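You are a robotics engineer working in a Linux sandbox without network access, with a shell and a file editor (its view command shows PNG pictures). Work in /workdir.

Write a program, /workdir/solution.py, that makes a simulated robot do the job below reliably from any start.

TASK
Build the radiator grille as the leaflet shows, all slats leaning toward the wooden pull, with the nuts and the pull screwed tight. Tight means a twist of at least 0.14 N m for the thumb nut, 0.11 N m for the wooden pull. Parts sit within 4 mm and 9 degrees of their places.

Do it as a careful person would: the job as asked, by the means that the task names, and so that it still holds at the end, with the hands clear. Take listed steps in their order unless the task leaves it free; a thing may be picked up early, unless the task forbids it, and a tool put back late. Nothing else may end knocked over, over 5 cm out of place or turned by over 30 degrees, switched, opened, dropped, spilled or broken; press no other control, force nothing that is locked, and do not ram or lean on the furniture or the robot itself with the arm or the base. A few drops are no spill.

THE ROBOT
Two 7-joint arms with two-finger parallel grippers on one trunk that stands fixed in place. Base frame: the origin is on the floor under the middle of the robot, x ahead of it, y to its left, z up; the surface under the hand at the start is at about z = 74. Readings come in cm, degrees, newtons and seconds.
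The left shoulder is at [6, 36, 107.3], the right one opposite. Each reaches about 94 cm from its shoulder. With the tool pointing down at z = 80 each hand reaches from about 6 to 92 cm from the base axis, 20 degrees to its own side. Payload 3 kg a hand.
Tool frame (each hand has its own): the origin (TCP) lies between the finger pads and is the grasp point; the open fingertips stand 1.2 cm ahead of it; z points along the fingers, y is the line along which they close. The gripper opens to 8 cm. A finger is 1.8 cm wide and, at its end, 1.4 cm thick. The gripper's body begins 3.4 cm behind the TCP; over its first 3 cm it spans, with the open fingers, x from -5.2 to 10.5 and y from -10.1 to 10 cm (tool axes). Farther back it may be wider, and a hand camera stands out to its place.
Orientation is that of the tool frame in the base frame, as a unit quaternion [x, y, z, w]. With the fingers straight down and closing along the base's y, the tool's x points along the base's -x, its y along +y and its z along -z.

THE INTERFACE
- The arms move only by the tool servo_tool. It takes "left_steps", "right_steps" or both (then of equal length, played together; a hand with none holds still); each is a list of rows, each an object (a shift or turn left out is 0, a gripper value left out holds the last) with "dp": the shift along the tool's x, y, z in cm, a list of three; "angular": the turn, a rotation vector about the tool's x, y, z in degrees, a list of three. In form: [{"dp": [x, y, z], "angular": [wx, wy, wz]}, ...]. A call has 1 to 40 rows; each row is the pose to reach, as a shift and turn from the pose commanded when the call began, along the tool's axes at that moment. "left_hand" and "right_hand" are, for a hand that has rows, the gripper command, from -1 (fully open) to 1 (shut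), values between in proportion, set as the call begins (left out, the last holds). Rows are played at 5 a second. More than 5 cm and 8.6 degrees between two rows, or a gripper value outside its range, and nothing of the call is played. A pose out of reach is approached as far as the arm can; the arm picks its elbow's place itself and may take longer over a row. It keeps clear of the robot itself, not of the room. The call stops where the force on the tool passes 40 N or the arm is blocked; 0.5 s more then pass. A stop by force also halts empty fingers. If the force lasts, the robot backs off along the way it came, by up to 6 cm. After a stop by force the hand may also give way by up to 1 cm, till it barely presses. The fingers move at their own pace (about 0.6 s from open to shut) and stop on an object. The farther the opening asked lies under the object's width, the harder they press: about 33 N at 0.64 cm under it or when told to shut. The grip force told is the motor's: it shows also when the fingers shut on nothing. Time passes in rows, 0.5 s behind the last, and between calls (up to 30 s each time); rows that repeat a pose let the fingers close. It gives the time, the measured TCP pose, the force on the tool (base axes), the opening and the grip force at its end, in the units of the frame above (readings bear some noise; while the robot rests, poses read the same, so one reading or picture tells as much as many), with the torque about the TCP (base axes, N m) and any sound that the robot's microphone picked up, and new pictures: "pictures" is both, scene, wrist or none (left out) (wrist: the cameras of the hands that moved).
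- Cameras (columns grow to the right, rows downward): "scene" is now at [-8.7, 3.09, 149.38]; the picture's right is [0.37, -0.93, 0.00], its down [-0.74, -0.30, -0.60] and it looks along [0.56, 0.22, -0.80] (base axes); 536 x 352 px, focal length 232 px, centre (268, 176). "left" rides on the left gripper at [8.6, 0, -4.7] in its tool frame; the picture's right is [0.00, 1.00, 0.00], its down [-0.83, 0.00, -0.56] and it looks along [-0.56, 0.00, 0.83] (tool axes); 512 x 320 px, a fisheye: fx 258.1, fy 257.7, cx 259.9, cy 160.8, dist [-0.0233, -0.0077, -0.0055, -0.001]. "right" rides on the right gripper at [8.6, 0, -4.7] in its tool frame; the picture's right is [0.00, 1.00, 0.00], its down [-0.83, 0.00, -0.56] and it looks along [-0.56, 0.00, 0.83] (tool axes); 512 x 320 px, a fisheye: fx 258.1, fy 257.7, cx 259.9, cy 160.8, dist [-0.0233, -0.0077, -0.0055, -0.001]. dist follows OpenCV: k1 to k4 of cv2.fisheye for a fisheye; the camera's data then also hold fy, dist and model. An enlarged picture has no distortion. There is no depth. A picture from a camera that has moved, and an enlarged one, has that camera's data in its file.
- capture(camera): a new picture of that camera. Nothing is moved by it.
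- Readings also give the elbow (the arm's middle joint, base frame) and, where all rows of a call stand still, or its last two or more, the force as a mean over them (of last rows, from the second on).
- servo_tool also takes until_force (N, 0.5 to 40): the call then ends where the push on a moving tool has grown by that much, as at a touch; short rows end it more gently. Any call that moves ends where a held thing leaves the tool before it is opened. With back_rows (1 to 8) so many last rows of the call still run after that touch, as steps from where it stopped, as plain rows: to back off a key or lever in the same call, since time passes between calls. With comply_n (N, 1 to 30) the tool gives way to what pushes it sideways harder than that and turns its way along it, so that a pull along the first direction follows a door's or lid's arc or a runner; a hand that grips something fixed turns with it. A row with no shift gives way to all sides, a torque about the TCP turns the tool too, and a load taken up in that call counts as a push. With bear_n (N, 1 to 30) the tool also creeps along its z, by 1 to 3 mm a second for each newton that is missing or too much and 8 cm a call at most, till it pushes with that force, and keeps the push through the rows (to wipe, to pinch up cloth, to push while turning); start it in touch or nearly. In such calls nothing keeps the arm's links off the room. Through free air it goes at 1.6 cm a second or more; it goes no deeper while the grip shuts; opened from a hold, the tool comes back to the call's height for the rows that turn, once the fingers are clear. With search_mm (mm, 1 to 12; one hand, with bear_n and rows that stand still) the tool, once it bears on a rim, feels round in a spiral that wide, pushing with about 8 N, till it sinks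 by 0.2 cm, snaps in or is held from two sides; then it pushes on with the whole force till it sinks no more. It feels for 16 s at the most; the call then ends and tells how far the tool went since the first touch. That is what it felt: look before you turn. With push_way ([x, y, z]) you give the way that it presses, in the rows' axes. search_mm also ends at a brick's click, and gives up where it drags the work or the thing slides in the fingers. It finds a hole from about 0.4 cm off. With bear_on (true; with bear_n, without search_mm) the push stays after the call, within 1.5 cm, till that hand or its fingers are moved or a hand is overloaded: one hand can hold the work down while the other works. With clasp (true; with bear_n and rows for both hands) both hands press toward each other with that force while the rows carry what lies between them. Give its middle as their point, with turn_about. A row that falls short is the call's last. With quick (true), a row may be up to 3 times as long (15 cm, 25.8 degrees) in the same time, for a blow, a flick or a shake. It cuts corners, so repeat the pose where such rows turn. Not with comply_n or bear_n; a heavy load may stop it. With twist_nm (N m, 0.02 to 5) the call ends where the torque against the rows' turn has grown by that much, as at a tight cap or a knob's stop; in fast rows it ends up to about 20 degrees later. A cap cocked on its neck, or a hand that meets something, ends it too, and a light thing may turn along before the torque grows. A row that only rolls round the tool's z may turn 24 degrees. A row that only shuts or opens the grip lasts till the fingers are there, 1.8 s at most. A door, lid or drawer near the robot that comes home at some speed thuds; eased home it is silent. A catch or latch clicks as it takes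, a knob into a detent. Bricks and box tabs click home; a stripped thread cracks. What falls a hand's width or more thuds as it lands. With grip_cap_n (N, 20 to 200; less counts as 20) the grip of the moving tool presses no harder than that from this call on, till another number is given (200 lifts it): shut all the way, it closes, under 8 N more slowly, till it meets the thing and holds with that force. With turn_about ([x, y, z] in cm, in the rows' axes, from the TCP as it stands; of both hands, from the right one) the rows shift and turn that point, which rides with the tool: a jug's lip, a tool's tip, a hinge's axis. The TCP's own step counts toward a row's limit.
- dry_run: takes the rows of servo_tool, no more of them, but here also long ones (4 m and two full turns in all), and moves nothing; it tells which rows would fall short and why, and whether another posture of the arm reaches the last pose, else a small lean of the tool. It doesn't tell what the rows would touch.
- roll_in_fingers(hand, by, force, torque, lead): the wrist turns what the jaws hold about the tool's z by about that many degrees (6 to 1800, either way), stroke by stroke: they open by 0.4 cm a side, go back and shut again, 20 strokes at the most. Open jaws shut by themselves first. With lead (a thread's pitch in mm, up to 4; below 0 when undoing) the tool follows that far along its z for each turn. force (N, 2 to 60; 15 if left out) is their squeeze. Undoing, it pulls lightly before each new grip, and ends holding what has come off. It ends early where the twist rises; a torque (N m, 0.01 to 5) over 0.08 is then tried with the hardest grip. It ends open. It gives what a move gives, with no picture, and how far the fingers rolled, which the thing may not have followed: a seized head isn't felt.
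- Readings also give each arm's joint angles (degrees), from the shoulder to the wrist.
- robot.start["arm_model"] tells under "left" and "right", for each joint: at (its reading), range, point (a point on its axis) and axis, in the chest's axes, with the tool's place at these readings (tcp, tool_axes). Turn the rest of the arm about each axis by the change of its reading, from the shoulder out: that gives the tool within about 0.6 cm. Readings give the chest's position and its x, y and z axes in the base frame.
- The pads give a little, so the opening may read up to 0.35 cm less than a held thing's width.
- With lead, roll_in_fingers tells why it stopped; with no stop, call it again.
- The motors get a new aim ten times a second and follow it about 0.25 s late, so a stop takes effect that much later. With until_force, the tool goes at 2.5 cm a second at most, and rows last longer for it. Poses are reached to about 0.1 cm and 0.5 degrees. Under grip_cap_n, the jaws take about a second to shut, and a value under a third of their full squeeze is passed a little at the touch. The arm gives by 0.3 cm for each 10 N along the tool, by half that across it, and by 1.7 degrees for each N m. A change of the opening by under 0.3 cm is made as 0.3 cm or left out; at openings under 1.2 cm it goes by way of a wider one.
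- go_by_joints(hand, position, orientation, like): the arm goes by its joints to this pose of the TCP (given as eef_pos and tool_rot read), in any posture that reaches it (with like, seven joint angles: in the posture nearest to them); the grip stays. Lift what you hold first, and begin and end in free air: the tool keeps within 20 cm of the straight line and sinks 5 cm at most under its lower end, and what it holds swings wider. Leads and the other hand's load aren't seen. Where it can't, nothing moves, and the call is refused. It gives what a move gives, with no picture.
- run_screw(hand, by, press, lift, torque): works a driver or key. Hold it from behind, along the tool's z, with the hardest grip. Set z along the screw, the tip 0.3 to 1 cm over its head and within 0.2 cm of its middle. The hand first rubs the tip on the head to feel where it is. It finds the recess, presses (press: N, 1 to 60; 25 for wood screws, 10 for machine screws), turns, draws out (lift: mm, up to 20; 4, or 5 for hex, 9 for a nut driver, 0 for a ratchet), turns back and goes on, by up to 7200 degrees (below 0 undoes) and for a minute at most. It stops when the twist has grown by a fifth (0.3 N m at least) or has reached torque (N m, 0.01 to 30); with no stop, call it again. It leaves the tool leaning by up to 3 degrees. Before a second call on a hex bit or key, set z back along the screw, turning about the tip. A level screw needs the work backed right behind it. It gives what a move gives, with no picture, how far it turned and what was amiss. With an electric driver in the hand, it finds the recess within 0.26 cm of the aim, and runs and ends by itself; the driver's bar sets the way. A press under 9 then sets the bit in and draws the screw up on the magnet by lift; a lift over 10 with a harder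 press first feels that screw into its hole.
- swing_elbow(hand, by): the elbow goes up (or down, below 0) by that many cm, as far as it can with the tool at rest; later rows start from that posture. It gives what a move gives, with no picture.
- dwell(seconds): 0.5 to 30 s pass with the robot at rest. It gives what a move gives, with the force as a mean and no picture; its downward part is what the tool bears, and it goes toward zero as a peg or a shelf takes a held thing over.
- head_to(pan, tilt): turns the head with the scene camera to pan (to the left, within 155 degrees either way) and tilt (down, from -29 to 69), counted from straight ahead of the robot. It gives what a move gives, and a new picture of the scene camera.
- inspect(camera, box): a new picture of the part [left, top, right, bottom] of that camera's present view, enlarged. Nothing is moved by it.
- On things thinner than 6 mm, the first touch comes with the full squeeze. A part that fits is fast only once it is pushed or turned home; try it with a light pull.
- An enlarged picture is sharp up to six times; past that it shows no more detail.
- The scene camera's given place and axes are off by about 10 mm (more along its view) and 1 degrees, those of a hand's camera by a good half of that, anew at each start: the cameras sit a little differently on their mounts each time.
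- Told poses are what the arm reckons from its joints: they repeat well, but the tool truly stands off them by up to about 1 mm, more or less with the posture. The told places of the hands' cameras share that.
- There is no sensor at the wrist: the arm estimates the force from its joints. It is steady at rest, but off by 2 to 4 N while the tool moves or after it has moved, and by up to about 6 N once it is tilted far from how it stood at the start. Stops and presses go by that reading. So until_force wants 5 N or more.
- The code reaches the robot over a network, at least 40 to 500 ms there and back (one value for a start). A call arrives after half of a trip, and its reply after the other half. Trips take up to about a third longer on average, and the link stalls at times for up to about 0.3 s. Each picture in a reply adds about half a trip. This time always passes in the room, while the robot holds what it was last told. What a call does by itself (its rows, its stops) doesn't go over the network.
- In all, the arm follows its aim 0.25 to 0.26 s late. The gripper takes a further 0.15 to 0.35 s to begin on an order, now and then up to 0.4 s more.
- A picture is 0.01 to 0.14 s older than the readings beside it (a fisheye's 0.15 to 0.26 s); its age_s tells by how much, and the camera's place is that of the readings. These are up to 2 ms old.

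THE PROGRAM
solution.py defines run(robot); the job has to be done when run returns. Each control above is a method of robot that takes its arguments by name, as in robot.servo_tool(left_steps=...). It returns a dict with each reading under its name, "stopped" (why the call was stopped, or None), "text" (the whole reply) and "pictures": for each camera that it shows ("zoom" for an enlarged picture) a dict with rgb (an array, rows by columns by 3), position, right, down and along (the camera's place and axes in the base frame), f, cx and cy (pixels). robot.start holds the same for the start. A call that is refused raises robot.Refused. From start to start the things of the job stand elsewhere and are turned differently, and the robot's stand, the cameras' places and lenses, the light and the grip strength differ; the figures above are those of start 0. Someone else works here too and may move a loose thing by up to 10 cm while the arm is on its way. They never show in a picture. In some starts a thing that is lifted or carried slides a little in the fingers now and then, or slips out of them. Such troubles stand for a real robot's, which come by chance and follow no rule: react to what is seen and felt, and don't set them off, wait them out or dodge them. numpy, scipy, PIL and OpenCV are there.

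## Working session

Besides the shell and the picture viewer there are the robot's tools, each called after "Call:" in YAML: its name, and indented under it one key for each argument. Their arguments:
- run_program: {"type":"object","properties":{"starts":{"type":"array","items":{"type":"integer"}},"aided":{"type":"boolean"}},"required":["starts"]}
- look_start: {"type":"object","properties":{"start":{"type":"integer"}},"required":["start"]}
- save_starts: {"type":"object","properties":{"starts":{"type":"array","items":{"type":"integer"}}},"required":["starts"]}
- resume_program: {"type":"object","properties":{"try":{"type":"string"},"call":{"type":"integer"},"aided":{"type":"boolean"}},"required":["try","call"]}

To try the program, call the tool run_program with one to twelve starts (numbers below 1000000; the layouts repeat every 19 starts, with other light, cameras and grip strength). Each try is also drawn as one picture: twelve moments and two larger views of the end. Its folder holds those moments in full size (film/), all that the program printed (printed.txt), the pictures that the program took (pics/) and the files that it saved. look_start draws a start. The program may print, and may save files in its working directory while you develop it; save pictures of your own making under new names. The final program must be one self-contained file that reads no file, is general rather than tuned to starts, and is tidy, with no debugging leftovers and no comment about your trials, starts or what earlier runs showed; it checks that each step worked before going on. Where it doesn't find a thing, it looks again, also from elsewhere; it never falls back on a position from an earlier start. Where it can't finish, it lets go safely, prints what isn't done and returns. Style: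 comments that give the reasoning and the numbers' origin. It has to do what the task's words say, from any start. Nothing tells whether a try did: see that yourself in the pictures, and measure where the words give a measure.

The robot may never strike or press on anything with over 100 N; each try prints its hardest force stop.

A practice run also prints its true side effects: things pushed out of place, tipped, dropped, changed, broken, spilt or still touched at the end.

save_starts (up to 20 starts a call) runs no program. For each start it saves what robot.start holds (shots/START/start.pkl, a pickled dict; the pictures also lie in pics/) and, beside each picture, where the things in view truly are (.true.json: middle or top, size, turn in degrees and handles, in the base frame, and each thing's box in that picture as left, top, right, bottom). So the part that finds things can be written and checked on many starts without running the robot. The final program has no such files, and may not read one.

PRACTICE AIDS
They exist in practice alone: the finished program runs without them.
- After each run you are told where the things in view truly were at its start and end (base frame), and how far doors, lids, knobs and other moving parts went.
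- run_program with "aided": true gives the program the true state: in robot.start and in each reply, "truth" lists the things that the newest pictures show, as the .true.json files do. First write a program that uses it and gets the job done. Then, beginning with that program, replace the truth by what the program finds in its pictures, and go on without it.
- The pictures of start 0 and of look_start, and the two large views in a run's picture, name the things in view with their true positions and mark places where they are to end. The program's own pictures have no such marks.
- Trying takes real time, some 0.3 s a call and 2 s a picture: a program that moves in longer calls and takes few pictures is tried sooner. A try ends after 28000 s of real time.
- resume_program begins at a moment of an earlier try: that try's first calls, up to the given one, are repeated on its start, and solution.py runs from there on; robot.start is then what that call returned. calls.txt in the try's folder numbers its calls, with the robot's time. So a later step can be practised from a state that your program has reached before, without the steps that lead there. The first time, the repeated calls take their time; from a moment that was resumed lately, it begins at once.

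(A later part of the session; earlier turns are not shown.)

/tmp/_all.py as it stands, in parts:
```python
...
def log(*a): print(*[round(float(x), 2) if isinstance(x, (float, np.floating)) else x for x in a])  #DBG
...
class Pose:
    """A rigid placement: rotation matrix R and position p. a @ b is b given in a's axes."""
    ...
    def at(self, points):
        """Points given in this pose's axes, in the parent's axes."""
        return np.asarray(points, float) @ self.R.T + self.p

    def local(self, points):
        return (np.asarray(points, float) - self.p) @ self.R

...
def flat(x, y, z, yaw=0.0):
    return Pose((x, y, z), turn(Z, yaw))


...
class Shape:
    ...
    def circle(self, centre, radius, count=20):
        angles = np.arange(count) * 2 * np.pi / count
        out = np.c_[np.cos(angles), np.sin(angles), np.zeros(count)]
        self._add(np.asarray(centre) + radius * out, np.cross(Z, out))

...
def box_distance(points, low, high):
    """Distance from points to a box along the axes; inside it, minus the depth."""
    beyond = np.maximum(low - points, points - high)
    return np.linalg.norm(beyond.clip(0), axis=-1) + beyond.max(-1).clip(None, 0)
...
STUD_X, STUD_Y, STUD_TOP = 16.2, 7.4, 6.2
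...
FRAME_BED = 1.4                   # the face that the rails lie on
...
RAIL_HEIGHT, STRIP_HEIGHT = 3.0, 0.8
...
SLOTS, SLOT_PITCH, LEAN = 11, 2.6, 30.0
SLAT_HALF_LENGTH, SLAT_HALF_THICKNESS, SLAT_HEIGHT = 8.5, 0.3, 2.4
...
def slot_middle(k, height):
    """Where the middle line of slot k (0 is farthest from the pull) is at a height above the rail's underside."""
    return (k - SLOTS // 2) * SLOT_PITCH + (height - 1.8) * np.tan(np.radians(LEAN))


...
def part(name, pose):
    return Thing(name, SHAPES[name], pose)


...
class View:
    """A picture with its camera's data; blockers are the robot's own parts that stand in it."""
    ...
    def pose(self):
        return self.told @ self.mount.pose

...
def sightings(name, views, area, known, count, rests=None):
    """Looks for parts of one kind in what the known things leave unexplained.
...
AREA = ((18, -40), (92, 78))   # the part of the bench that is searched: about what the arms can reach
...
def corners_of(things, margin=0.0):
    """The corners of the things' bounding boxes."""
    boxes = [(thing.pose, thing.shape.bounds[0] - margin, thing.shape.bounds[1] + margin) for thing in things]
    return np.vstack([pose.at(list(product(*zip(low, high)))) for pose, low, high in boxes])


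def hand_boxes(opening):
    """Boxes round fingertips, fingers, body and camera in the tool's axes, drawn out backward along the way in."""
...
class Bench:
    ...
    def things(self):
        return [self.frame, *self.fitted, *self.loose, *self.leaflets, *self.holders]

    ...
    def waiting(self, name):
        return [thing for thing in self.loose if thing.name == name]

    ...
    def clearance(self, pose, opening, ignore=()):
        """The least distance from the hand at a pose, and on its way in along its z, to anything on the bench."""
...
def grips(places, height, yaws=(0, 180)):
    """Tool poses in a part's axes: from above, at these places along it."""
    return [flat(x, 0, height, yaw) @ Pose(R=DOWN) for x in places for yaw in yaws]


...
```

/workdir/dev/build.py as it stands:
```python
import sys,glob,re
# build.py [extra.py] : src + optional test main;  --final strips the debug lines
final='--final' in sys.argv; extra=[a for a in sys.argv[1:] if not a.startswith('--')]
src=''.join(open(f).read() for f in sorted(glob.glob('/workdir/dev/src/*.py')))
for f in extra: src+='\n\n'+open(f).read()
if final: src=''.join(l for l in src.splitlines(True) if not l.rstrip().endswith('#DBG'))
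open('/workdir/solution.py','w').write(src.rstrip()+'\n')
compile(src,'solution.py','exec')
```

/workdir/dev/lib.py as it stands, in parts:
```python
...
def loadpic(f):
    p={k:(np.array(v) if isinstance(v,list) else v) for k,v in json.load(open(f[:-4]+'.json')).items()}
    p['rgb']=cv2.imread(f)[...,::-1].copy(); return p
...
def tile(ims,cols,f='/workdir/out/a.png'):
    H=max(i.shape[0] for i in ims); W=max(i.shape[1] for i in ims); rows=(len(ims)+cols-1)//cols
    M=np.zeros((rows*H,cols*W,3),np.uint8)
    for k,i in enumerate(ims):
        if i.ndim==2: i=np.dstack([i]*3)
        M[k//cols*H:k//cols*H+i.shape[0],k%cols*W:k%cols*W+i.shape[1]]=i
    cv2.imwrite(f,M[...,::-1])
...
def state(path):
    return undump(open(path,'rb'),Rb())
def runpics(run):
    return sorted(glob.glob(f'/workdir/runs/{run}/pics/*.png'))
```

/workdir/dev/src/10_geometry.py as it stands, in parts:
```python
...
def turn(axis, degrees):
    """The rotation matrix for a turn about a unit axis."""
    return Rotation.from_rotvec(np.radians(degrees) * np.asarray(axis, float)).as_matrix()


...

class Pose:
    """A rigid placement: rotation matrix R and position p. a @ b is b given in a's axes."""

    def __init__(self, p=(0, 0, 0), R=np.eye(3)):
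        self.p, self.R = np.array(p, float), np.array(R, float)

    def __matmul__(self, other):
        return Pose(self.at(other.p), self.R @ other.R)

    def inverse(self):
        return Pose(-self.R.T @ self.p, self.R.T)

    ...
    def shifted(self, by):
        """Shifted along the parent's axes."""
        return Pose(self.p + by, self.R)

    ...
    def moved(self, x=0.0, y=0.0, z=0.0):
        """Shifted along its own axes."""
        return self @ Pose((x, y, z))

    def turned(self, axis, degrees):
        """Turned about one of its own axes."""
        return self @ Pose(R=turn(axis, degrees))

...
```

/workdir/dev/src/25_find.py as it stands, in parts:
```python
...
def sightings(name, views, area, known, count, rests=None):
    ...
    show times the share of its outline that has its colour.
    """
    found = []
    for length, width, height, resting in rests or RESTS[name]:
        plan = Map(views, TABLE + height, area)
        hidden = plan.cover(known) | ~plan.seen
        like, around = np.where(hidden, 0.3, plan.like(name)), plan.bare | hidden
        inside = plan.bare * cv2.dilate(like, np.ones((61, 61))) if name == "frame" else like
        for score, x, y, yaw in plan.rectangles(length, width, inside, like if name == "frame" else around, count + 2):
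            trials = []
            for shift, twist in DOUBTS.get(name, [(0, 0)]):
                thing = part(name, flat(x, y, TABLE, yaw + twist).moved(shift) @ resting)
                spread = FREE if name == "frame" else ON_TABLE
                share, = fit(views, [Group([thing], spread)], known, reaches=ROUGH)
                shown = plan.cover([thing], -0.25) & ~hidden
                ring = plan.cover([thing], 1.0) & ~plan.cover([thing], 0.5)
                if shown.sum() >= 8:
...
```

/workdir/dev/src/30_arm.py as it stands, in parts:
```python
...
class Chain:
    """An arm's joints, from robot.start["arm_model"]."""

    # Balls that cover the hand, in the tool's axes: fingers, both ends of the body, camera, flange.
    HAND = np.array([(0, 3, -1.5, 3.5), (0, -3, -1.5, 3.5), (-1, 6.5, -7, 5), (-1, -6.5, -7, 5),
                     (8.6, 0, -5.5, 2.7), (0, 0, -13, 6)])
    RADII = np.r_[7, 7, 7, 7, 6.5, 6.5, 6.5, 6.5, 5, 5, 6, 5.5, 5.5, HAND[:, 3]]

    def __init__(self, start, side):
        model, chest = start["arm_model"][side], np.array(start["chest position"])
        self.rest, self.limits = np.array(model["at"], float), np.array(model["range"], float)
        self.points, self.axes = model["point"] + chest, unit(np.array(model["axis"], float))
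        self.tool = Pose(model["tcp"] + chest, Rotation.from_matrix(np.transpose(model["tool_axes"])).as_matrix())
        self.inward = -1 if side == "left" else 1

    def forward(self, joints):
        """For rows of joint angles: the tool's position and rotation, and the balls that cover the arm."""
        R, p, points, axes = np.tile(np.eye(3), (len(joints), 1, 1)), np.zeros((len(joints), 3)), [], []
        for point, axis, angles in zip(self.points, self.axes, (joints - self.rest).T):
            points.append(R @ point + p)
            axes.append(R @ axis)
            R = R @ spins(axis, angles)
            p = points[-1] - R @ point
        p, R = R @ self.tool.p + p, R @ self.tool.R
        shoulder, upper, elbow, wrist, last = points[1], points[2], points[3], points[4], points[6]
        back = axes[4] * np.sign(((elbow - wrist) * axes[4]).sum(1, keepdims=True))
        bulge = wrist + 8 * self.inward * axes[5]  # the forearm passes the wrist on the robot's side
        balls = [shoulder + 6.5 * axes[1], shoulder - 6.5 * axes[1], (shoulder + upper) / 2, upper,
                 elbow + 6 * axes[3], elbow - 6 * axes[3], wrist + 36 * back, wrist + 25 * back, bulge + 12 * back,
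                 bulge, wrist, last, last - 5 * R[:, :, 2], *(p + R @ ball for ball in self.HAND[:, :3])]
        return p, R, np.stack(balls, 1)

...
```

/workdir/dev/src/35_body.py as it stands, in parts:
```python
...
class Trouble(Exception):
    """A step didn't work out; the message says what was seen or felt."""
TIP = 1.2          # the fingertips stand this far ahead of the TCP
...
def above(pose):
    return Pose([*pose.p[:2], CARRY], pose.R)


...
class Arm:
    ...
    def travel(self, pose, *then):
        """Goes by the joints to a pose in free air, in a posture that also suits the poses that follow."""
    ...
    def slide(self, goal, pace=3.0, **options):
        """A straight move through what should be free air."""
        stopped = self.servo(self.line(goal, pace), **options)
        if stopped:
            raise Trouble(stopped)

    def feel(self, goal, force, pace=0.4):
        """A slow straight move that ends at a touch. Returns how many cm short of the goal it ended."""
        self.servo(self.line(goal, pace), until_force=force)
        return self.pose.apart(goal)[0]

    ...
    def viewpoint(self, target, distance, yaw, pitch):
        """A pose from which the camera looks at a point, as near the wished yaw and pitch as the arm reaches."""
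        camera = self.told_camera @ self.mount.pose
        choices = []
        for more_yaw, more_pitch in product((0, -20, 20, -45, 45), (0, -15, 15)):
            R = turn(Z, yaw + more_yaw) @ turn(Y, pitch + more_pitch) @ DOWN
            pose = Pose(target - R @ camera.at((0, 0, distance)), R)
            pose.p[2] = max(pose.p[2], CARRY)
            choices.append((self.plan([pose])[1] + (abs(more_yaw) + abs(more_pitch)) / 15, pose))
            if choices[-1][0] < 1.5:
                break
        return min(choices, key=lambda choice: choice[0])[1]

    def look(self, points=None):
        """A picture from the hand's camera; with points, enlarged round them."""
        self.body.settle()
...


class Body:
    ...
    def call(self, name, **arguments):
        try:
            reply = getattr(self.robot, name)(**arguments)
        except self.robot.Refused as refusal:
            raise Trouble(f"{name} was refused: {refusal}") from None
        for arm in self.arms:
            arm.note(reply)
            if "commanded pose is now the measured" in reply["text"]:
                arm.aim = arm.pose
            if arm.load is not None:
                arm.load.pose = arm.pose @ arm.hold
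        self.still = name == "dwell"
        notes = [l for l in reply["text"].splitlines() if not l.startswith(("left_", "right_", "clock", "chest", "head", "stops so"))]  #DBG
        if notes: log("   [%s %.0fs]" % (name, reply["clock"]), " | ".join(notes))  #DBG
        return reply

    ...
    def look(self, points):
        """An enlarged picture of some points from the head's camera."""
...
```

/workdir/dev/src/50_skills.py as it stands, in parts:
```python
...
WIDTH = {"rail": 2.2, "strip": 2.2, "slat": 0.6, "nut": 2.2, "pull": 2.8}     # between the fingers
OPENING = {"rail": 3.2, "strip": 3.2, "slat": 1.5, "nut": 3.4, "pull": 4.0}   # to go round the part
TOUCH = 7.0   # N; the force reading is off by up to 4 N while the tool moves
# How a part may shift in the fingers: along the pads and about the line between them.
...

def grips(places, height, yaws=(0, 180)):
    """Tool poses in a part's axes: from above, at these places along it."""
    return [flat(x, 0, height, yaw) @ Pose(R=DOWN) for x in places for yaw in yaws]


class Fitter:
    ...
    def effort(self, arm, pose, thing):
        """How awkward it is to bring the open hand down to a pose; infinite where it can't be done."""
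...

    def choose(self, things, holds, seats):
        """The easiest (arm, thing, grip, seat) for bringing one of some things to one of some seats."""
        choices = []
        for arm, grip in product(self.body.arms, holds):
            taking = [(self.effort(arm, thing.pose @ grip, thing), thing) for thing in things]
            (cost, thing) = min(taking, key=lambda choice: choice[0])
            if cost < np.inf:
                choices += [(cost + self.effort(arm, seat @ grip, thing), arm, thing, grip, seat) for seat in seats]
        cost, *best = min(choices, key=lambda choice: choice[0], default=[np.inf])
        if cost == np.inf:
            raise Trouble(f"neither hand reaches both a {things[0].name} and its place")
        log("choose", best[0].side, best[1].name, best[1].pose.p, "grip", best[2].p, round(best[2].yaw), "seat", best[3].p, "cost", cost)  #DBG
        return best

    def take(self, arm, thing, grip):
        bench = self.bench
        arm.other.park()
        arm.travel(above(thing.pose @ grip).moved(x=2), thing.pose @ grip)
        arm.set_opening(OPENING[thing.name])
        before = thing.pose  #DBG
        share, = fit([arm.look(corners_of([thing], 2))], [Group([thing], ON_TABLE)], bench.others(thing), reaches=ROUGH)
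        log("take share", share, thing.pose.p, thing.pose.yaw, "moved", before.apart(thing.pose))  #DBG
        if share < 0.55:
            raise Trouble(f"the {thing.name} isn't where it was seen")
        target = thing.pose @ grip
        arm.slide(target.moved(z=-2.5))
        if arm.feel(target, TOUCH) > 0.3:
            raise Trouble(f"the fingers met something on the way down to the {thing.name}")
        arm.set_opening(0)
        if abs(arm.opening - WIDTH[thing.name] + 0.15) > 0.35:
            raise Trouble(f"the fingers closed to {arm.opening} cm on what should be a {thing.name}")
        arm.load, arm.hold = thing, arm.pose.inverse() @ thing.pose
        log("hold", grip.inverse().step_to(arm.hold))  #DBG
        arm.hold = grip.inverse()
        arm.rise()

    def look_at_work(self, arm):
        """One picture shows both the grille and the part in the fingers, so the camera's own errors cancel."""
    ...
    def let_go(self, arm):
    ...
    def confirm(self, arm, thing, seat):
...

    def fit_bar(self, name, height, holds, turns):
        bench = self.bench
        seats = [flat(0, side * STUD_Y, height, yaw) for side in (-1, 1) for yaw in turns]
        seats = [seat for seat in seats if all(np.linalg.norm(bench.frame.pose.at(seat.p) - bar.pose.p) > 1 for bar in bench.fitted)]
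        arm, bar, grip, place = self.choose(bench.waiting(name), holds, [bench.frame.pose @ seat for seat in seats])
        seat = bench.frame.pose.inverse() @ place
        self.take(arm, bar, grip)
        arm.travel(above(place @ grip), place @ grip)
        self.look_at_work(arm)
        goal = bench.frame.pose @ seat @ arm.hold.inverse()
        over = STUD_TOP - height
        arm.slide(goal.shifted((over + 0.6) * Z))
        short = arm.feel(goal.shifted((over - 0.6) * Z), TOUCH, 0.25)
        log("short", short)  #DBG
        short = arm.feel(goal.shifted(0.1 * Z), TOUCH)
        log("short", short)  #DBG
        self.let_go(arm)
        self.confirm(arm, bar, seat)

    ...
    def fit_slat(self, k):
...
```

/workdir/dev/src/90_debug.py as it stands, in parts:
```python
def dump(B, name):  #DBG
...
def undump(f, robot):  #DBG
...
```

```bash
cd /workdir/dev; python3 - <<'E'
p='src/30_arm.py'; s=open(p).read()
s=s.replace("RADII = np.r_[7, 7, 7, 7, 6.5, 6.5, 6.5, 6.5, 5, 5, 6, 5.5, 5.5, HAND[:, 3]]","RADII = np.r_[7, 7, 7, 7, 6.5, 6.5, 6.5, 6.5, 5, 5, 6, HAND[:, 3]]")
s=s.replace("shoulder, upper, elbow, wrist, last = points[1], points[2], points[3], points[4], points[6]","shoulder, upper, elbow, wrist = points[1:5]")
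s=s.replace("bulge, wrist, last, last - 5 * R[:, :, 2], *(p","bulge, wrist, *(p")
s=s.replace("(8.6, 0, -5.5, 2.7), (0, 0, -13, 6)])","(8.6, 0, -5.5, 2.7), (0, 0, -13.5, 6.5)])")
open(p,'w').write(s)
E
cat >> lib.py <<'E'
def plot(B,f='/workdir/out/a.png',s=8):
    im=np.full((80*s,125*s,3),255,np.uint8)
    def dots(p,c,r):
        for x,y in p[:,:2]: cv2.circle(im,(int((80-y)*s),int((95-x)*s)),r,c,-1)
    dots(B.clutter,(0,0,255),2)
    for t in B.things: dots(t.pose.at(t.shape.points) if len(t.shape.points) else corners_of([t]),(0,0,0),0)
    cv2.imwrite(f,im)
E
cat > /tmp/v.py <<'E'
import sys; sys.path.insert(0,'/workdir/dev')
from lib import *
F=state('/workdir/runs/016_start3/s0.pkl'); B=F.bench
plot(B)
fs=runpics('016_start3')
V=[View(loadpic(f),B.body.mount,[a.at_home for a in B.body.arms]) for f in fs[18:22]]
known=[B.frame,*B.leaflets,*B.waiting('strip'),*B.waiting('rail'),B.holders[0]]
for t in sightings('slat',V,AREA,known,14): print(t.pose.p,round(t.pose.yaw),round(t.sureness,2),round(t.share,2),round(t.score,2))
g=grips([-0.9],3)[0]
for side in (-1,1):
    P=B.frame.pose@flat(0,side*7.4,1.4)@g
    for t in B.things:
        if len(t.shape.points):
            pts=P.local(t.pose.at(t.shape.points)); d=[box_distance(pts,l,h).min() for l,h in hand_boxes(3.2)]
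            if min(d)<1: print(side,t.name,np.round(d,2))
    print(B.clearance(P,3.2))
E
python3 /tmp/v.py
```

```text
[34.75 42.86 74.6 ] 98 0.9 0.91 1.65
[64.318 46.963 74.6  ] 98 0.83 0.93 1.92
[37.715 43.276 74.6  ] 98 0.79 0.86 1.63
[61.342 46.53  74.6  ] 98 0.78 0.91 1.59
[52.527 45.322 74.6  ] 98 0.76 0.88 1.64
[49.551 44.906 74.6  ] 98 0.75 0.85 1.66
[43.627 44.081 74.6  ] 98 0.74 0.85 1.66
[55.494 45.739 74.6  ] 98 0.71 0.83 1.63
[40.662 43.652 74.6  ] 98 0.7 0.84 1.62
[46.588 44.484 74.6  ] 98 0.7 0.81 1.68
[58.409 46.13  74.6  ] 98 0.63 0.75 1.6
[31.527  5.692 74.6  ] 89 0.4 0.59 1.87
[39.018  6.554 74.6  ] 89 0.32 0.63 1.88
[51.458 36.227 74.6  ] 8 0.12 0.37 1.6
-1 frame [4.81 4.85 1.82 0.21 2.82 1.21 3.89 2.31]
0.20999999999998775
1 frame [4.81 4.85 0.21 1.82 1.21 2.82 2.31 3.89]
0.20999999999998464
```

View /workdir/out/a.png

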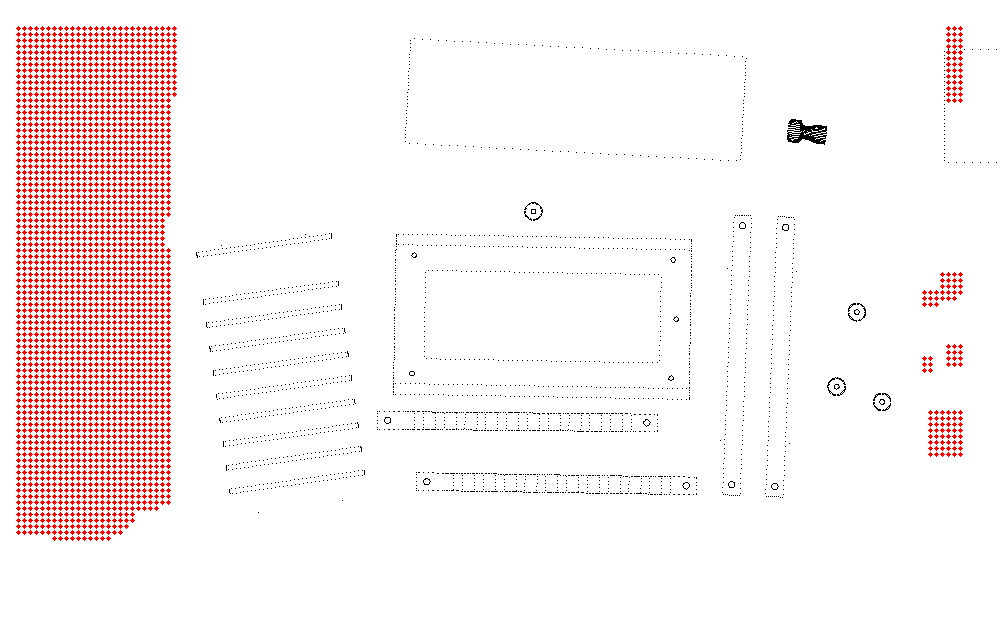

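```bash
cd /workdir/dev; sed -i 's/else around, count + 2):/else around, count + 2 + count \/\/ 3):/' src/25_find.py
sed -i 's/OPENING = {"rail": 3.2, "strip": 3.2, "slat": 1.5, "nut": 3.4, "pull": 4.0} /OPENING = {"rail": 2.9, "strip": 3.0, "slat": 1.4, "nut": 3.2, "pull": 3.8} /' src/50_skills.py
python3 - <<'E'
p='/workdir/dev/src/35_body.py'; s=open(p).read()
s=s.replace('''"clock", "chest", "head", "stops so"))]''','''"clock", "chest", "head", "stops so", "left joints", "right joints"))]''')
open(p,'w').write(s)
E
cat >> src/90_debug.py <<'E'
def resume(robot, path):  #DBG
    F = undump(open(path, 'rb'), robot)  #DBG
    F.body.call('dwell', seconds=0.5)  #DBG
    return F  #DBG
E
cat > t6.py <<'E'
def run(robot):
    F=resume(robot,'/workdir/runs/016_start3/s1.pkl'); B=F.bench
    S=sorted(B.waiting('slat'),key=lambda t:t.pose.p[0])
    B.loose.append(part('slat',Pose((S[-1].pose.p+S[-2].pose.p)/2,S[-1].pose.R)))
    for k in range(11):
        F.fit_slat(k)
    dump(F,'s2.pkl')
E
python3 build.py t6.py; tail -2 ../runs/016_start3/calls.txt
```

```text
82 117.8 s dwell
83 118.0 s capture
```

Call:
resume_program:
  try: "016_start3"
  call: 83

```text
start 3: the program ran to its end; ended at 464 s after 209 calls; force stops 0; side effects: none; picture: runs/017_start3/film.png
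truly, at the start (base frame, cm): grille frame middle [55.3, 12.2, 77.1], turned -91.0 degrees; slotted rail middle [34.4, 10.4, 75.5], turned -91.0 degrees; cover strip middle [50.5, -12.1, 75.6], turned -2.0 degrees; slotted rail middle [42.2, 15.4, 75.5], turned -90.0 degrees; cover strip middle [50.3, -17.5, 75.6], turned -2.0 degrees; louvre slat middle [34.6, 42.7, 75.8], turned 8.0 degrees; louvre slat middle [37.5, 43.2, 75.8], turned 8.0 degrees; louvre slat middle [40.5, 43.6, 75.8], turned 8.0 degrees; louvre slat middle [43.5, 44.0, 75.8], turned 8.0 degrees; louvre slat middle [46.4, 44.4, 75.8], turned 8.0 degrees; louvre slat middle [49.4, 44.9, 75.8], turned 8.0 degrees; louvre slat middle [52.4, 45.3, 75.8], turned 8.0 degrees; louvre slat middle [55.4, 45.7, 75.8], turned 8.0 degrees; louvre slat middle [58.3, 46.2, 75.8], turned 8.0 degrees; louvre slat middle [61.3, 46.6, 75.8], turned 8.0 degrees; louvre slat middle [64.3, 47.0, 75.8], turned 8.0 degrees
truly, at the end (base frame, cm): grille frame middle [55.3, 12.2, 77.1], turned -91.0 degrees; slotted rail middle [62.7, 12.1, 76.9], turned -91.0 degrees; cover strip middle [50.5, -12.1, 75.6], turned -2.0 degrees; slotted rail middle [47.9, 12.4, 76.9], turned -91.0 degrees; cover strip middle [50.3, -17.5, 75.6], turned -2.0 degrees; louvre slat middle [55.0, -0.8, 77.1], turned 89.0 degrees; louvre slat middle [55.1, 1.8, 77.1], turned 89.0 degrees; louvre slat middle [55.1, 4.4, 77.1], turned -91.0 degrees; louvre slat middle [55.1, 7.1, 77.1], turned 89.0 degrees; louvre slat middle [55.2, 9.6, 77.1], turned -91.0 degrees; louvre slat middle [55.4, 17.4, 77.1], turned -91.0 degrees; louvre slat middle [55.5, 25.3, 77.1], turned 89.0 degrees; louvre slat middle [55.3, 12.2, 77.1], turned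 -91.0 degrees; louvre slat middle [55.3, 14.8, 77.1], turned -91.0 degrees; louvre slat middle [55.4, 20.0, 77.1], turned -91.0 degrees; louvre slat middle [55.5, 22.6, 77.1], turned 89.0 degrees
4.   4. 111. -11.  50.  12.]
 [ 50.  40.  -6.  90. -18.  73.  53.]]
work [0.84 0.98] frame moved [ 0.01 -0.01 -0.  ] -0.07 slid [-0.13 -0.04 -0.04] [ 0.   -0.32 -0.06]
   servo 4 [53.91 -0.5  81.16] err [ 0.   -0.01  0.03] [-0.02 -0.13 -0.07] F [-1.5 -1.3  3. ] w 0.52 28.9
   servo 18 [53.91  1.13 78.26] err [-0.04 -0.03 -0.01] [-0.02 -0.02 -0.04] F [-1.7 -1.6  3.8] w 0.52 28.8
early 0.1 short 0.05
   servo 1 [53.91  1.13 78.26] err [-0.04 -0.03 -0.01] [-0.02 -0.02 -0.04] F [-1.6 -1.8  3.9] w 1.42 0.2
   servo 2 [53.89 -0.35 80.89] err [-0.02 -0.01  0.02] [-0.02 -0.02 -0.04] F [-0.3 -1.7  1.6] w 1.42 0.1
   servo 4 [51.87 -0.32 87.97] err [-0.04 -0.01 -0.02] [-0.02 -0.05  0.07] F [-0.1 -2.   2.1] w 1.42 0.0
confirm 0.94 [-0.03  0.   -0.04 -0.01  0.01  0.01]
choose left slat [34.75 42.86 74.6 ] grip [ 1.  -0.   2.4] 0 seat [55.08 -0.16 76.1 ] cost 9.71
left travel [34.33 45.83 88.  ] cost 7.64 [[  82.   35.  -80.  108.   25.   78.  -34.]
 [  97.   69.  -97.  167.   78.   71. -151.]]
   servo 1 [34.3  45.84 87.99] err [-0.03  0.01 -0.01] [ 0.1  -0.24 -0.11] F [-0.6  0.   1.7] w 1.42 0.1
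take share 1.0 [34.66 42.8  74.6 ] 98.41 moved (np.float64(0.10360069195662752), np.float64(0.3380156666030481))
   servo 5 [34.53 43.81 79.48] err [ 0.01  0.02 -0.02] [ 0.1  -0.24  0.3 ] F [-1.2  1.7  3.5] w 1.42 0.0
   servo 10 [34.56 43.75 77.07] err [ 0.04 -0.04  0.07] [ 0.1  -0.24  0.22] F [-1.6  0.8  4.4] w 1.42 0.1
   servo 1 [34.56 43.76 76.97] err [ 0.04 -0.03 -0.03] [ 0.1  -0.24 -0.35] F [-0.7  0.9  3.5] w 0.52 28.7
hold [ 0.05  0.04  0.03 -0.   -0.   -0.01]
   servo 6 [34.49 43.78 88.01] err [-0.03 -0.01  0.01] [ 0.1  -0.24 -0.35] F [-1.1 -1.4  1.1] w 0.52 29.4
left travel [53.98 -6.34 86.84] cost 1.83 [[ 70.  28. -83. 108.  -7.  95. -51.]
 [ 60.  44. -17.  85.  -9.  74.  49.]]
work [0.81 1.  ] frame moved [-0.03  0.01 -0.  ] -0.01 slid [-0.05 -0.03 -0.02] [ 0.   -0.27 -0.06]
   servo 4 [53.91 -3.06 81.1 ] err [-0.01  0.01 -0.02] [-0.13 -0.07 -0.05] F [-0.1 -1.3  3.8] w 0.52 28.8
   servo 18 [53.96 -1.42 78.21] err [-0.   -0.   -0.05] [-0.13 -0.07 -0.05] F [-1.5 -1.6  3.5] w 0.52 29.4
early 0.1 short 0.05
   servo 1 [53.96 -1.42 78.22] err [-0.   -0.   -0.04] [-0.13 -0.07 -0.05] F [-1.5 -1.6  3.6] w 1.42 0.0
   servo 2 [53.91 -2.91 80.86] err [-0.02  0.01  0.  ] [-0.13 -0.07 -0.05] F [-1.8 -0.4  1.8] w 1.42 0.1
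   servo 4 [51.9  -2.9  88.03] err [-0.03 -0.01  0.04] [-0.02 -0.18 -0.08] F [-1.1 -2.1  1.6] w 1.42 0.0
confirm 0.93 [-0.04  0.01 -0.03  0.    0.    0.  ]
```

```bash
cd /workdir; grep -E "^(choose|work|early|confirm|take|   \[)" runs/017_start3/printed.txt | cut -c1-150 | awk '{printf "%s", $0; if ($1=="confirm") print ""; else printf " | "}' | sed -e 's/choose left slat//; s/grip \[[^]]*\]//; s/seat \[[^]]*\]//; s/moved (np[^|]*//; s/frame moved//' | cut -c1-260; ls runs/017_start3 runs/017_start3/film; tail -1 runs/017_start3/calls.txt
```

```text
 [52.53 45.32 74.6 ]  180  cost 2.52 | take share 0.99 [52.47 45.3  74.6 ] 98.39 | work [0.96 0.94]  [0.07 0.15 0.  ] 0.32 slid [-0.12 -0.06  0.08] [ 0.   -0.14  0.23] | early 0.1 short 0.04 | confirm 0.91 [-0.05 -0.08  0.03 -0.02 -0.   -0.  ]
 [64.32 46.96 74.6 ]  180  cost 5.77 | take share 1.0 [64.39 47.04 74.6 ] 98.39 | work [0.92 1.  ]  [-0.03  0.01  0.  ] -0.1 slid [-0.13 -0.05  0.09] [-0.01 -0.32  0.29] | early 0.3 short 0.09 | confirm 0.94 [-0.07 -0.01  0.03 -0.01  0.   -0.  ]
 [61.36 46.55 74.6 ]  180  cost 5.8 | take share 1.0 [61.4  46.62 74.6 ] 98.41 | work [0.9 1. ]  [-0.07 -0.09 -0.  ] 0.11 slid [ 0.06  0.01 -0.03] [0.   0.04 0.  ] | early 0.2 short 0.02 | confirm 0.94 [-0.01 -0.04 -0.03 -0.   -0.01  0.  ]
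 [49.55 44.91 74.6 ]  180  cost 5.59 | take share 0.98 [49.52 44.89 74.6 ] 98.41 | work [0.89 1.  ]  [-0.02 -0.01 -0.  ] -0.01 slid [ 0.02  0.02 -0.03] [-0.   -0.05  0.02] | early 0.1 short 0.04 | confirm 0.99 [-0.01 -0.04 -0.02 -0.01 -0.    0.  ]
 [58.41 46.13 74.6 ]  180  cost 5.77 | take share 1.0 [58.45 46.17 74.6 ] 98.38 | work [0.9  0.98]  [ 0.02 -0.01 -0.  ] -0.02 slid [0.07 0.01 0.  ] [-0.   -0.2   0.03] | early 0.1 short 0.05 | confirm 0.92 [ 0.01 -0.01 -0.05 -0.01 -0.01  0.01]
 [55.49 45.74 74.6 ]  180  cost 2.82 | take share 1.0 [55.48 45.76 74.6 ] 98.4 | work [0.89 1.  ]  [-0.03  0.01 -0.  ] 0.09 slid [ 0.04  0.03 -0.05] [0.   0.17 0.07] | early 0.1 short 0.05 | confirm 0.96 [ 0.02 -0.03 -0.02 -0.01 -0.    0.01]
 [46.59 44.48 74.6 ]  180  cost 6.69 | take share 0.99 [46.55 44.46 74.6 ] 98.41 | work [0.87 1.  ]  [-0.03  0.   -0.  ] -0.05 slid [-0.01  0.01 -0.03] [0.   0.12 0.13] | early 0.1 short 0.03 | confirm 0.96 [ 0.04 -0.02 -0.01 -0.   -0.    0.01]
 [43.63 44.08 74.6 ]  180  cost 8.5 | take share 0.99 [43.58 44.03 74.6 ] 98.42 | work [0.9  0.91]  [0.07 0.15 0.  ] 0.0 slid [-0.13 -0.07  0.12] [-0.   -0.31  0.25] | early 0.8 short 0.07 | confirm 0.97 [-0.08 -0.06  0.02 -0.02  0.01 -0.  ]
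 [40.66 43.65 74.6 ]  180  cost 8.12 | take share 1.0 [40.64 43.61 74.6 ] 98.4 | work [0.83 0.98]  [-0.1  -0.09 -0.  ] -0.05 slid [-0.03  0.02 -0.02] [-0.    0.22 -0.05] | early 0.1 short 0.03 | confirm 0.94 [ 0.02 -0.01 -0.04 -0.   -0.01  0.  ]
 [37.71 43.28 74.6 ]  0  cost 8.82 | take share 1.0 [37.63 43.24 74.6 ] 98.38 | work [0.84 0.98]  [ 0.01 -0.01 -0.  ] -0.07 slid [-0.13 -0.04 -0.04] [ 0.   -0.32 -0.06] | early 0.1 short 0.05 | confirm 0.94 [-0.03  0.   -0.04 -0.01  0.01  0.01]
 [34.75 42.86 74.6 ]  0  cost 9.71 | take share 1.0 [34.66 42.8  74.6 ] 98.41 | work [0.81 1.  ]  [-0.03  0.01 -0.  ] -0.01 slid [-0.05 -0.03 -0.02] [ 0.   -0.27 -0.06] | early 0.1 short 0.05 | confirm 0.93 [-0.04  0.01 -0.03  0.    0.    0.  ]
runs/017_start3:
calls.txt
film
film.png
pics
printed.txt
s2.pkl
solution.py

runs/017_start3/film:
00_0s.png
01_23s.png
02_54s.png
03_78s.png
04_103s.png
05_130s.png
06_171s.png
07_212s.png
08_265s.png
09_311s.png
10_391s.png
11_464s.png
292 463.9 s capture
```

```bash
cd /workdir/dev; cat > /tmp/v.py <<'E'
import sys; sys.path.insert(0,'/workdir/dev')
from lib import *
fs=runpics('017_start3')
g=lambda f:(255*(cv2.imread(f)[::-1,::-1,::-1]/255.)**0.6).astype(np.uint8)
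tile([g(fs[k])[:320] for k in (-11,-2,-1)],3)
E
python3 /tmp/v.py
```

```text
(no output)
```

View /workdir/out/a.png

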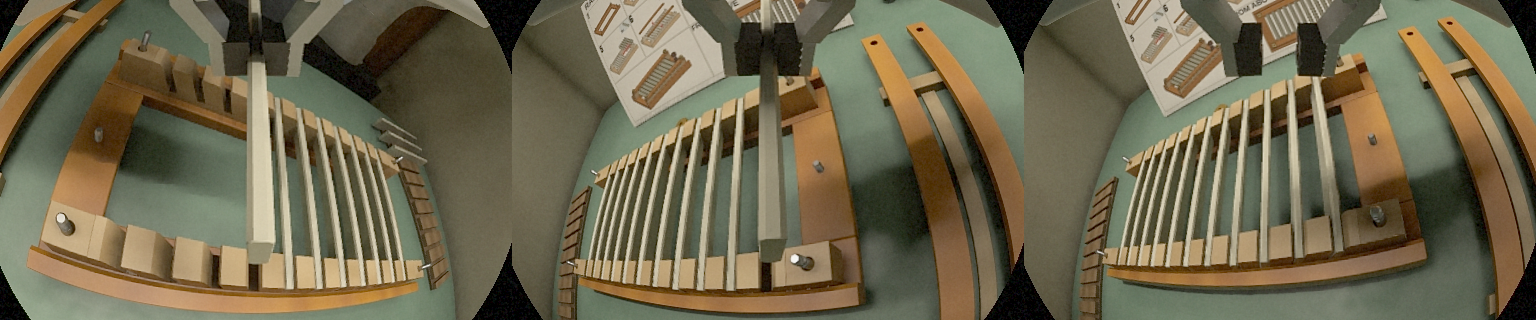

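```bash
cd /workdir/dev; python3 - <<'E'
p='src/50_skills.py'; s=open(p).read()
a=s.index('    def choose(self'); b=s.index('    def take(self')
s=s[:a]+'''    def choose(self, things, holds, seats):
        """The easiest (arm, thing, grip, seat) for bringing one of some things to one of some seats in the frame."""
        name, choices = things[0].name, []
        turns = [flat(0, 0, 0, yaw) for yaw in range(0, 360, SYMMETRY[name])]
        for arm, grip in product(self.body.arms, holds):
            take, thing, pose = least((self.effort(arm, thing.pose @ same @ grip, thing), thing, thing.pose @ same)
                                      for thing, same in product(things, turns))
            if take < np.inf:
                put, seat = least((self.effort(arm, self.bench.frame.pose @ seat @ same @ grip, thing), seat @ same)
                                  for seat, same in product(seats, turns))
                choices.append((take + put, arm, thing, pose, grip, seat))
        cost, *best = least([*choices, (np.inf,)])
        if cost == np.inf:
            raise Trouble(f"neither hand reaches both a {name} and its place")
        arm, thing, thing.pose, grip, seat = best
        log("choose", arm.side, name, thing.pose.p, "grip", grip.p, round((thing.pose @ grip).yaw), "seat", seat.p, round((self.bench.frame.pose @ seat @ grip).yaw), "cost", cost)  #DBG
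        return arm, thing, grip, seat

'''+s[b:]
s=s.replace('''TOUCH = 7.0 ''','''SYMMETRY = {"rail": 360, "strip": 180, "slat": 180, "nut": 30, "pull": 30}    # degrees to a like pose
TOUCH = 7.0 ''')
s=s.replace('''def grips(places, height, yaws=(0, 180)):''','''def grips(places, height, yaws=(0,)):''')
a=s.index('    def fit_bar(self')
s=s[:a]+'''    def free_seats(self, seats):
        taken = self.bench.frame.pose.local([thing.pose.p for thing in self.bench.fitted] or np.zeros((0, 3)))
        return [seat for seat in seats if (np.linalg.norm(taken - seat.p, axis=1) > 0.6).all()]

    def fit_bar(self, name, height, holds):
        bench = self.bench
        seats = self.free_seats([flat(0, side * STUD_Y, height) for side in (-1, 1)])
        arm, bar, grip, seat = self.choose(bench.waiting(name), holds, seats)
        self.take(arm, bar, grip)
        goal = bench.frame.pose @ seat @ grip
        arm.travel(above(goal), goal)
        self.look_at_work(arm)
        goal = bench.frame.pose @ seat @ arm.hold.inverse()
        over = STUD_TOP - height
        arm.slide(goal.shifted((over + 0.6) * Z))
        short = arm.feel(goal.shifted((over - 0.6) * Z), TOUCH, 0.25)
        log("short", short)  #DBG
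        short = arm.feel(goal.shifted(0.1 * Z), TOUCH)
        log("short", short)  #DBG
        self.let_go(arm)
        self.confirm(arm, bar, seat)

    def fit_rail(self):
        self.fit_bar("rail", FRAME_BED, grips([-0.9], RAIL_HEIGHT, (0, 180)))

    def fit_strip(self):
        self.fit_bar("strip", FRAME_BED + RAIL_HEIGHT, grips([0], TIP + 0.15))

    def fit_slat(self, k):
        bench = self.bench
        middle = Pose((slot_middle(k, 1.74), 0, FRAME_BED + 1.74), turn(Y, LEAN))
        seats = [middle.turned(Z, 90).moved(z=-SLAT_HEIGHT / 2)]
        arm, slat, grip, seat = self.choose(bench.waiting("slat"), grips([-1], SLAT_HEIGHT), seats)
        self.take(arm, slat, grip)
        goal = bench.frame.pose @ seat @ grip
        arm.travel(goal.moved(z=-10), goal)
        self.look_at_work(arm)
        goal = bench.frame.pose @ seat @ arm.hold.inverse()
        early = next((d for d in np.arange(0.1, 2.0, 0.1) if bench.clearance(goal.moved(z=-d), OPENING["slat"], [slat]) > 0.3), 2.0)
        arm.slide(goal.moved(z=-3.4))
        short = arm.feel(goal.moved(z=-early), TOUCH, 0.3)
        log("early", early, "short", short)  #DBG
        self.let_go(arm)
        self.confirm(arm, slat, seat)
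'''
open(p,'w').write(s)
p='src/10_geometry.py'; s=open(p).read()
s=s.replace('''class Pose:''','''def least(choices):
    """Of tuples that begin with a cost, the cheapest."""
    return min(choices, key=lambda choice: choice[0])


class Pose:''',1)
open(p,'w').write(s)
p='src/35_body.py'; s=open(p).read()
s=s.replace("return min(choices, key=lambda choice: choice[0])[1]","return least(choices)[1]")
open(p,'w').write(s)
E
cat > t6.py <<'E'
def run(robot):
    F=resume(robot,'/workdir/runs/017_start3/s2.pkl'); B=F.bench
    for k in range(2): F.fit_strip()
    dump(F,'s3.pkl')
    seats=[flat(e*STUD_X,s*STUD_Y,5.2) for e in (-1,1) for s in (-1,1)]
    arm,nut,grip,seat=F.choose(B.waiting('nut'),grips([0],TIP+0.1),seats)
    F.take(arm,nut,grip)
    goal=B.frame.pose@seat@grip
    arm.travel(above(goal),goal)
    F.look_at_work(arm)
    arm.look(arm.pose.at([(-2,-2,0),(2,2,0),(0,0,8)]))
    goal=B.frame.pose@seat@arm.hold.inverse()
    arm.slide(goal.shifted(1.6*Z))
    arm.look(arm.pose.at([(-2,-2,0),(2,2,0),(0,0,3)]))
    log('short',arm.feel(goal,5,0.12))
    arm.look(arm.pose.at([(-2,-2,0),(2,2,0),(0,0,3)]))
    dump(F,'s4.pkl')
    for k in range(1):
        r=F.body.call('roll_in_fingers',hand=arm.side,by=720,force=15,torque=0.2,lead=1.0)
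        print(r['text'])
    arm.look(arm.pose.at([(-2,-2,0),(2,2,0),(0,0,3)]))
E
python3 build.py t6.py
```

```text
(no output)
```

Call:
resume_program:
  try: "017_start3"
  call: 292

```text
start 3: the program ran to its end; ended at 601 s after 61 calls; force stops 0; side effects: none; picture: runs/018_start3/film.png
truly, at the start (base frame, cm): grille frame middle [55.3, 12.2, 77.1], turned -91.0 degrees; slotted rail middle [34.4, 10.4, 75.5], turned -91.0 degrees; cover strip middle [50.5, -12.1, 75.6], turned -2.0 degrees; slotted rail middle [42.2, 15.4, 75.5], turned -90.0 degrees; cover strip middle [50.3, -17.5, 75.6], turned -2.0 degrees; louvre slat middle [34.6, 42.7, 75.8], turned 8.0 degrees; louvre slat middle [37.5, 43.2, 75.8], turned 8.0 degrees; louvre slat middle [40.5, 43.6, 75.8], turned 8.0 degrees; louvre slat middle [43.5, 44.0, 75.8], turned 8.0 degrees; louvre slat middle [46.4, 44.4, 75.8], turned 8.0 degrees; louvre slat middle [49.4, 44.9, 75.8], turned 8.0 degrees; louvre slat middle [52.4, 45.3, 75.8], turned 8.0 degrees; louvre slat middle [55.4, 45.7, 75.8], turned 8.0 degrees; louvre slat middle [58.3, 46.2, 75.8], turned 8.0 degrees; louvre slat middle [61.3, 46.6, 75.8], turned 8.0 degrees; louvre slat middle [64.3, 47.0, 75.8], turned 8.0 degrees
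truly, at the end (base frame, cm): grille frame middle [55.3, 12.2, 77.1], turned -91.0 degrees; slotted rail middle [62.6, 12.2, 76.9], turned -91.0 degrees; cover strip middle [62.6, 12.2, 79.4], turned -91.0 degrees; slotted rail middle [47.9, 12.4, 76.9], turned -91.0 degrees; cover strip middle [47.9, 12.4, 78.8], turned -91.0 degrees; louvre slat middle [55.0, -0.8, 77.1], turned 89.0 degrees; louvre slat middle [55.0, 1.9, 77.1], turned 89.0 degrees; louvre slat middle [55.1, 4.4, 77.1], turned -91.0 degrees; louvre slat middle [55.1, 7.1, 77.1], turned 89.0 degrees; louvre slat middle [55.2, 9.7, 77.1], turned -91.0 degrees; louvre slat middle [55.3, 17.5, 77.1], turned -91.0 degrees; louvre slat middle [55.5, 25.3, 77.1], turned 89.0 degrees; louvre slat middle [55.3, 12.2, 77.1], turned -91.0 degrees; louvre slat middle [55.3, 14.8, 77.1], turned -91.0 degrees; louvre slat middle [55.4, 20.1, 77.1], turned -91.0 degrees; louvre slat middle [55.5, 22.7, 77.1], turned 89.0 degrees

confirm 0.87 [-0.05 -0.04  0.36 -0.    0.01 -0.  ]
choose right nut [ 55.97 -27.12  74.  ] grip [0.  0.  1.3] 118 seat [-16.2  -7.4   5.2] -91 cost 4.23
left travel [ 48.  36. 124.] cost 0.76 [[-22. -26.  17. 119.   7.  86.  -7.]]
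right travel [ 55.03 -25.35  88.  ] cost 0.87 [[  9.  11.   3. 137.  -1.  32.  75.]]
   servo 1 [ 55.04 -25.34  88.  ] err [ 0.01  0.01 -0.  ] [ 0.04 -0.16  0.07] F [ 0.9 -2.1  3.7] w 3.17 0.1
take share 0.99 [ 55.98 -27.04  74.  ] -70.43 moved (np.float64(0.07562951023320012), np.float64(8.495956450312578))
   servo 6 [ 55.99 -27.03  77.76] err [ 0.01  0.01 -0.04] [0.23 0.12 0.03] F [-0.9 -0.7  3.6] w 3.17 0.1
   servo 10 [ 56.   -27.01  75.26] err [ 0.02  0.03 -0.04] [0.23 0.12 0.03] F [2.3 0.3 2.9] w 3.17 0.0
   servo 1 [ 56.01 -27.01  75.27] err [ 0.03  0.03 -0.03] [0.23 0.12 0.03] F [2.4 0.5 3.2] w 2.09 28.6
hold [ 0.02 -0.03  0.03  0.   -0.    0.  ]
   servo 7 [ 55.91 -27.02  87.97] err [-0.07  0.02 -0.03] [ 0.07  0.09 -0.07] F [ 0.3 -0.1  0.8] w 2.09 28.8
right travel [48.01 28.58 88.  ] cost 1.03 [[ 55.  54.   4.  64.  -3.  62. -31.]]
work [0.87 0.95] frame moved [ 0.09 -0.17  0.  ] -0.38 slid [-0.09 -0.03  0.03] [-0.   -0.29 -0.  ]
   servo 4 [48.2  28.53 82.11] err [ 0.03 -0.03  0.04] [ 0.17 -0.13 -0.13] F [ 1.  -0.4  2.6] w 2.09 29.2
   [servo_tool 549s] stopped in row 14 (right hand): the force on the tool changed by as much as was asked; the commanded pose now lies on the row's line, as far along as the tool got
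   servo 21 [48.18 28.55 81.08] err [ 0.01 -0.01  0.61] [ 0.17 -0.13 -0.13] F [1.4 0.4 3.1] w 2.09 29.3
short 0.61
   [roll_in_fingers 599s] fingers rolled: 720.0 | strokes: 6
clock: 599.2
left_eef_pos: [48.01, 36.04, 124.02]
left_tool_rot: [0.002, 1.0, -0.002, 0.0]
left_contact_force: [-0.7, -1.0, 1.5]
left_mean force: [-0.7, -0.97, 1.42]
left_moment: [0.0, -0.03, -0.08]
left_grip_width: 3.02
left_gripper_force: 0.1
left_joint angles: [-21.9, -26.1, 16.9, 119.0, 7.6, 86.1, -7.3]
left_elbow: [0.58, 31.18, 139.2]
right_eef_pos: [48.19, 28.64, 80.91]
right_tool_rot: [-0.701, 0.713, -0.006, -0.005]
right_contact_force: [1.5, -0.2, 1.6]
right_mean force: [1.35, -0.19, 1.55]
right_moment: [-0.2, 0.19, 0.08]
right_grip_width: 3.37
right_gripper_force: 0.1
right_joint angles: [49.3, 62.4, 13.0, 60.1, -14.0, 59.6, -26.3]
right_elbow: [25.32, -10.7, 114.83]
chest position: [0.0, -0.02, 107.3]
chest axes: [[1.0, 0.0, 0.0], [0.0, 1.0, 0.0], [0.0, 0.0, 1.0]]
head pan, tilt: [14.0, 50.1]
fingers rolled: 720.0
strokes: 6
```

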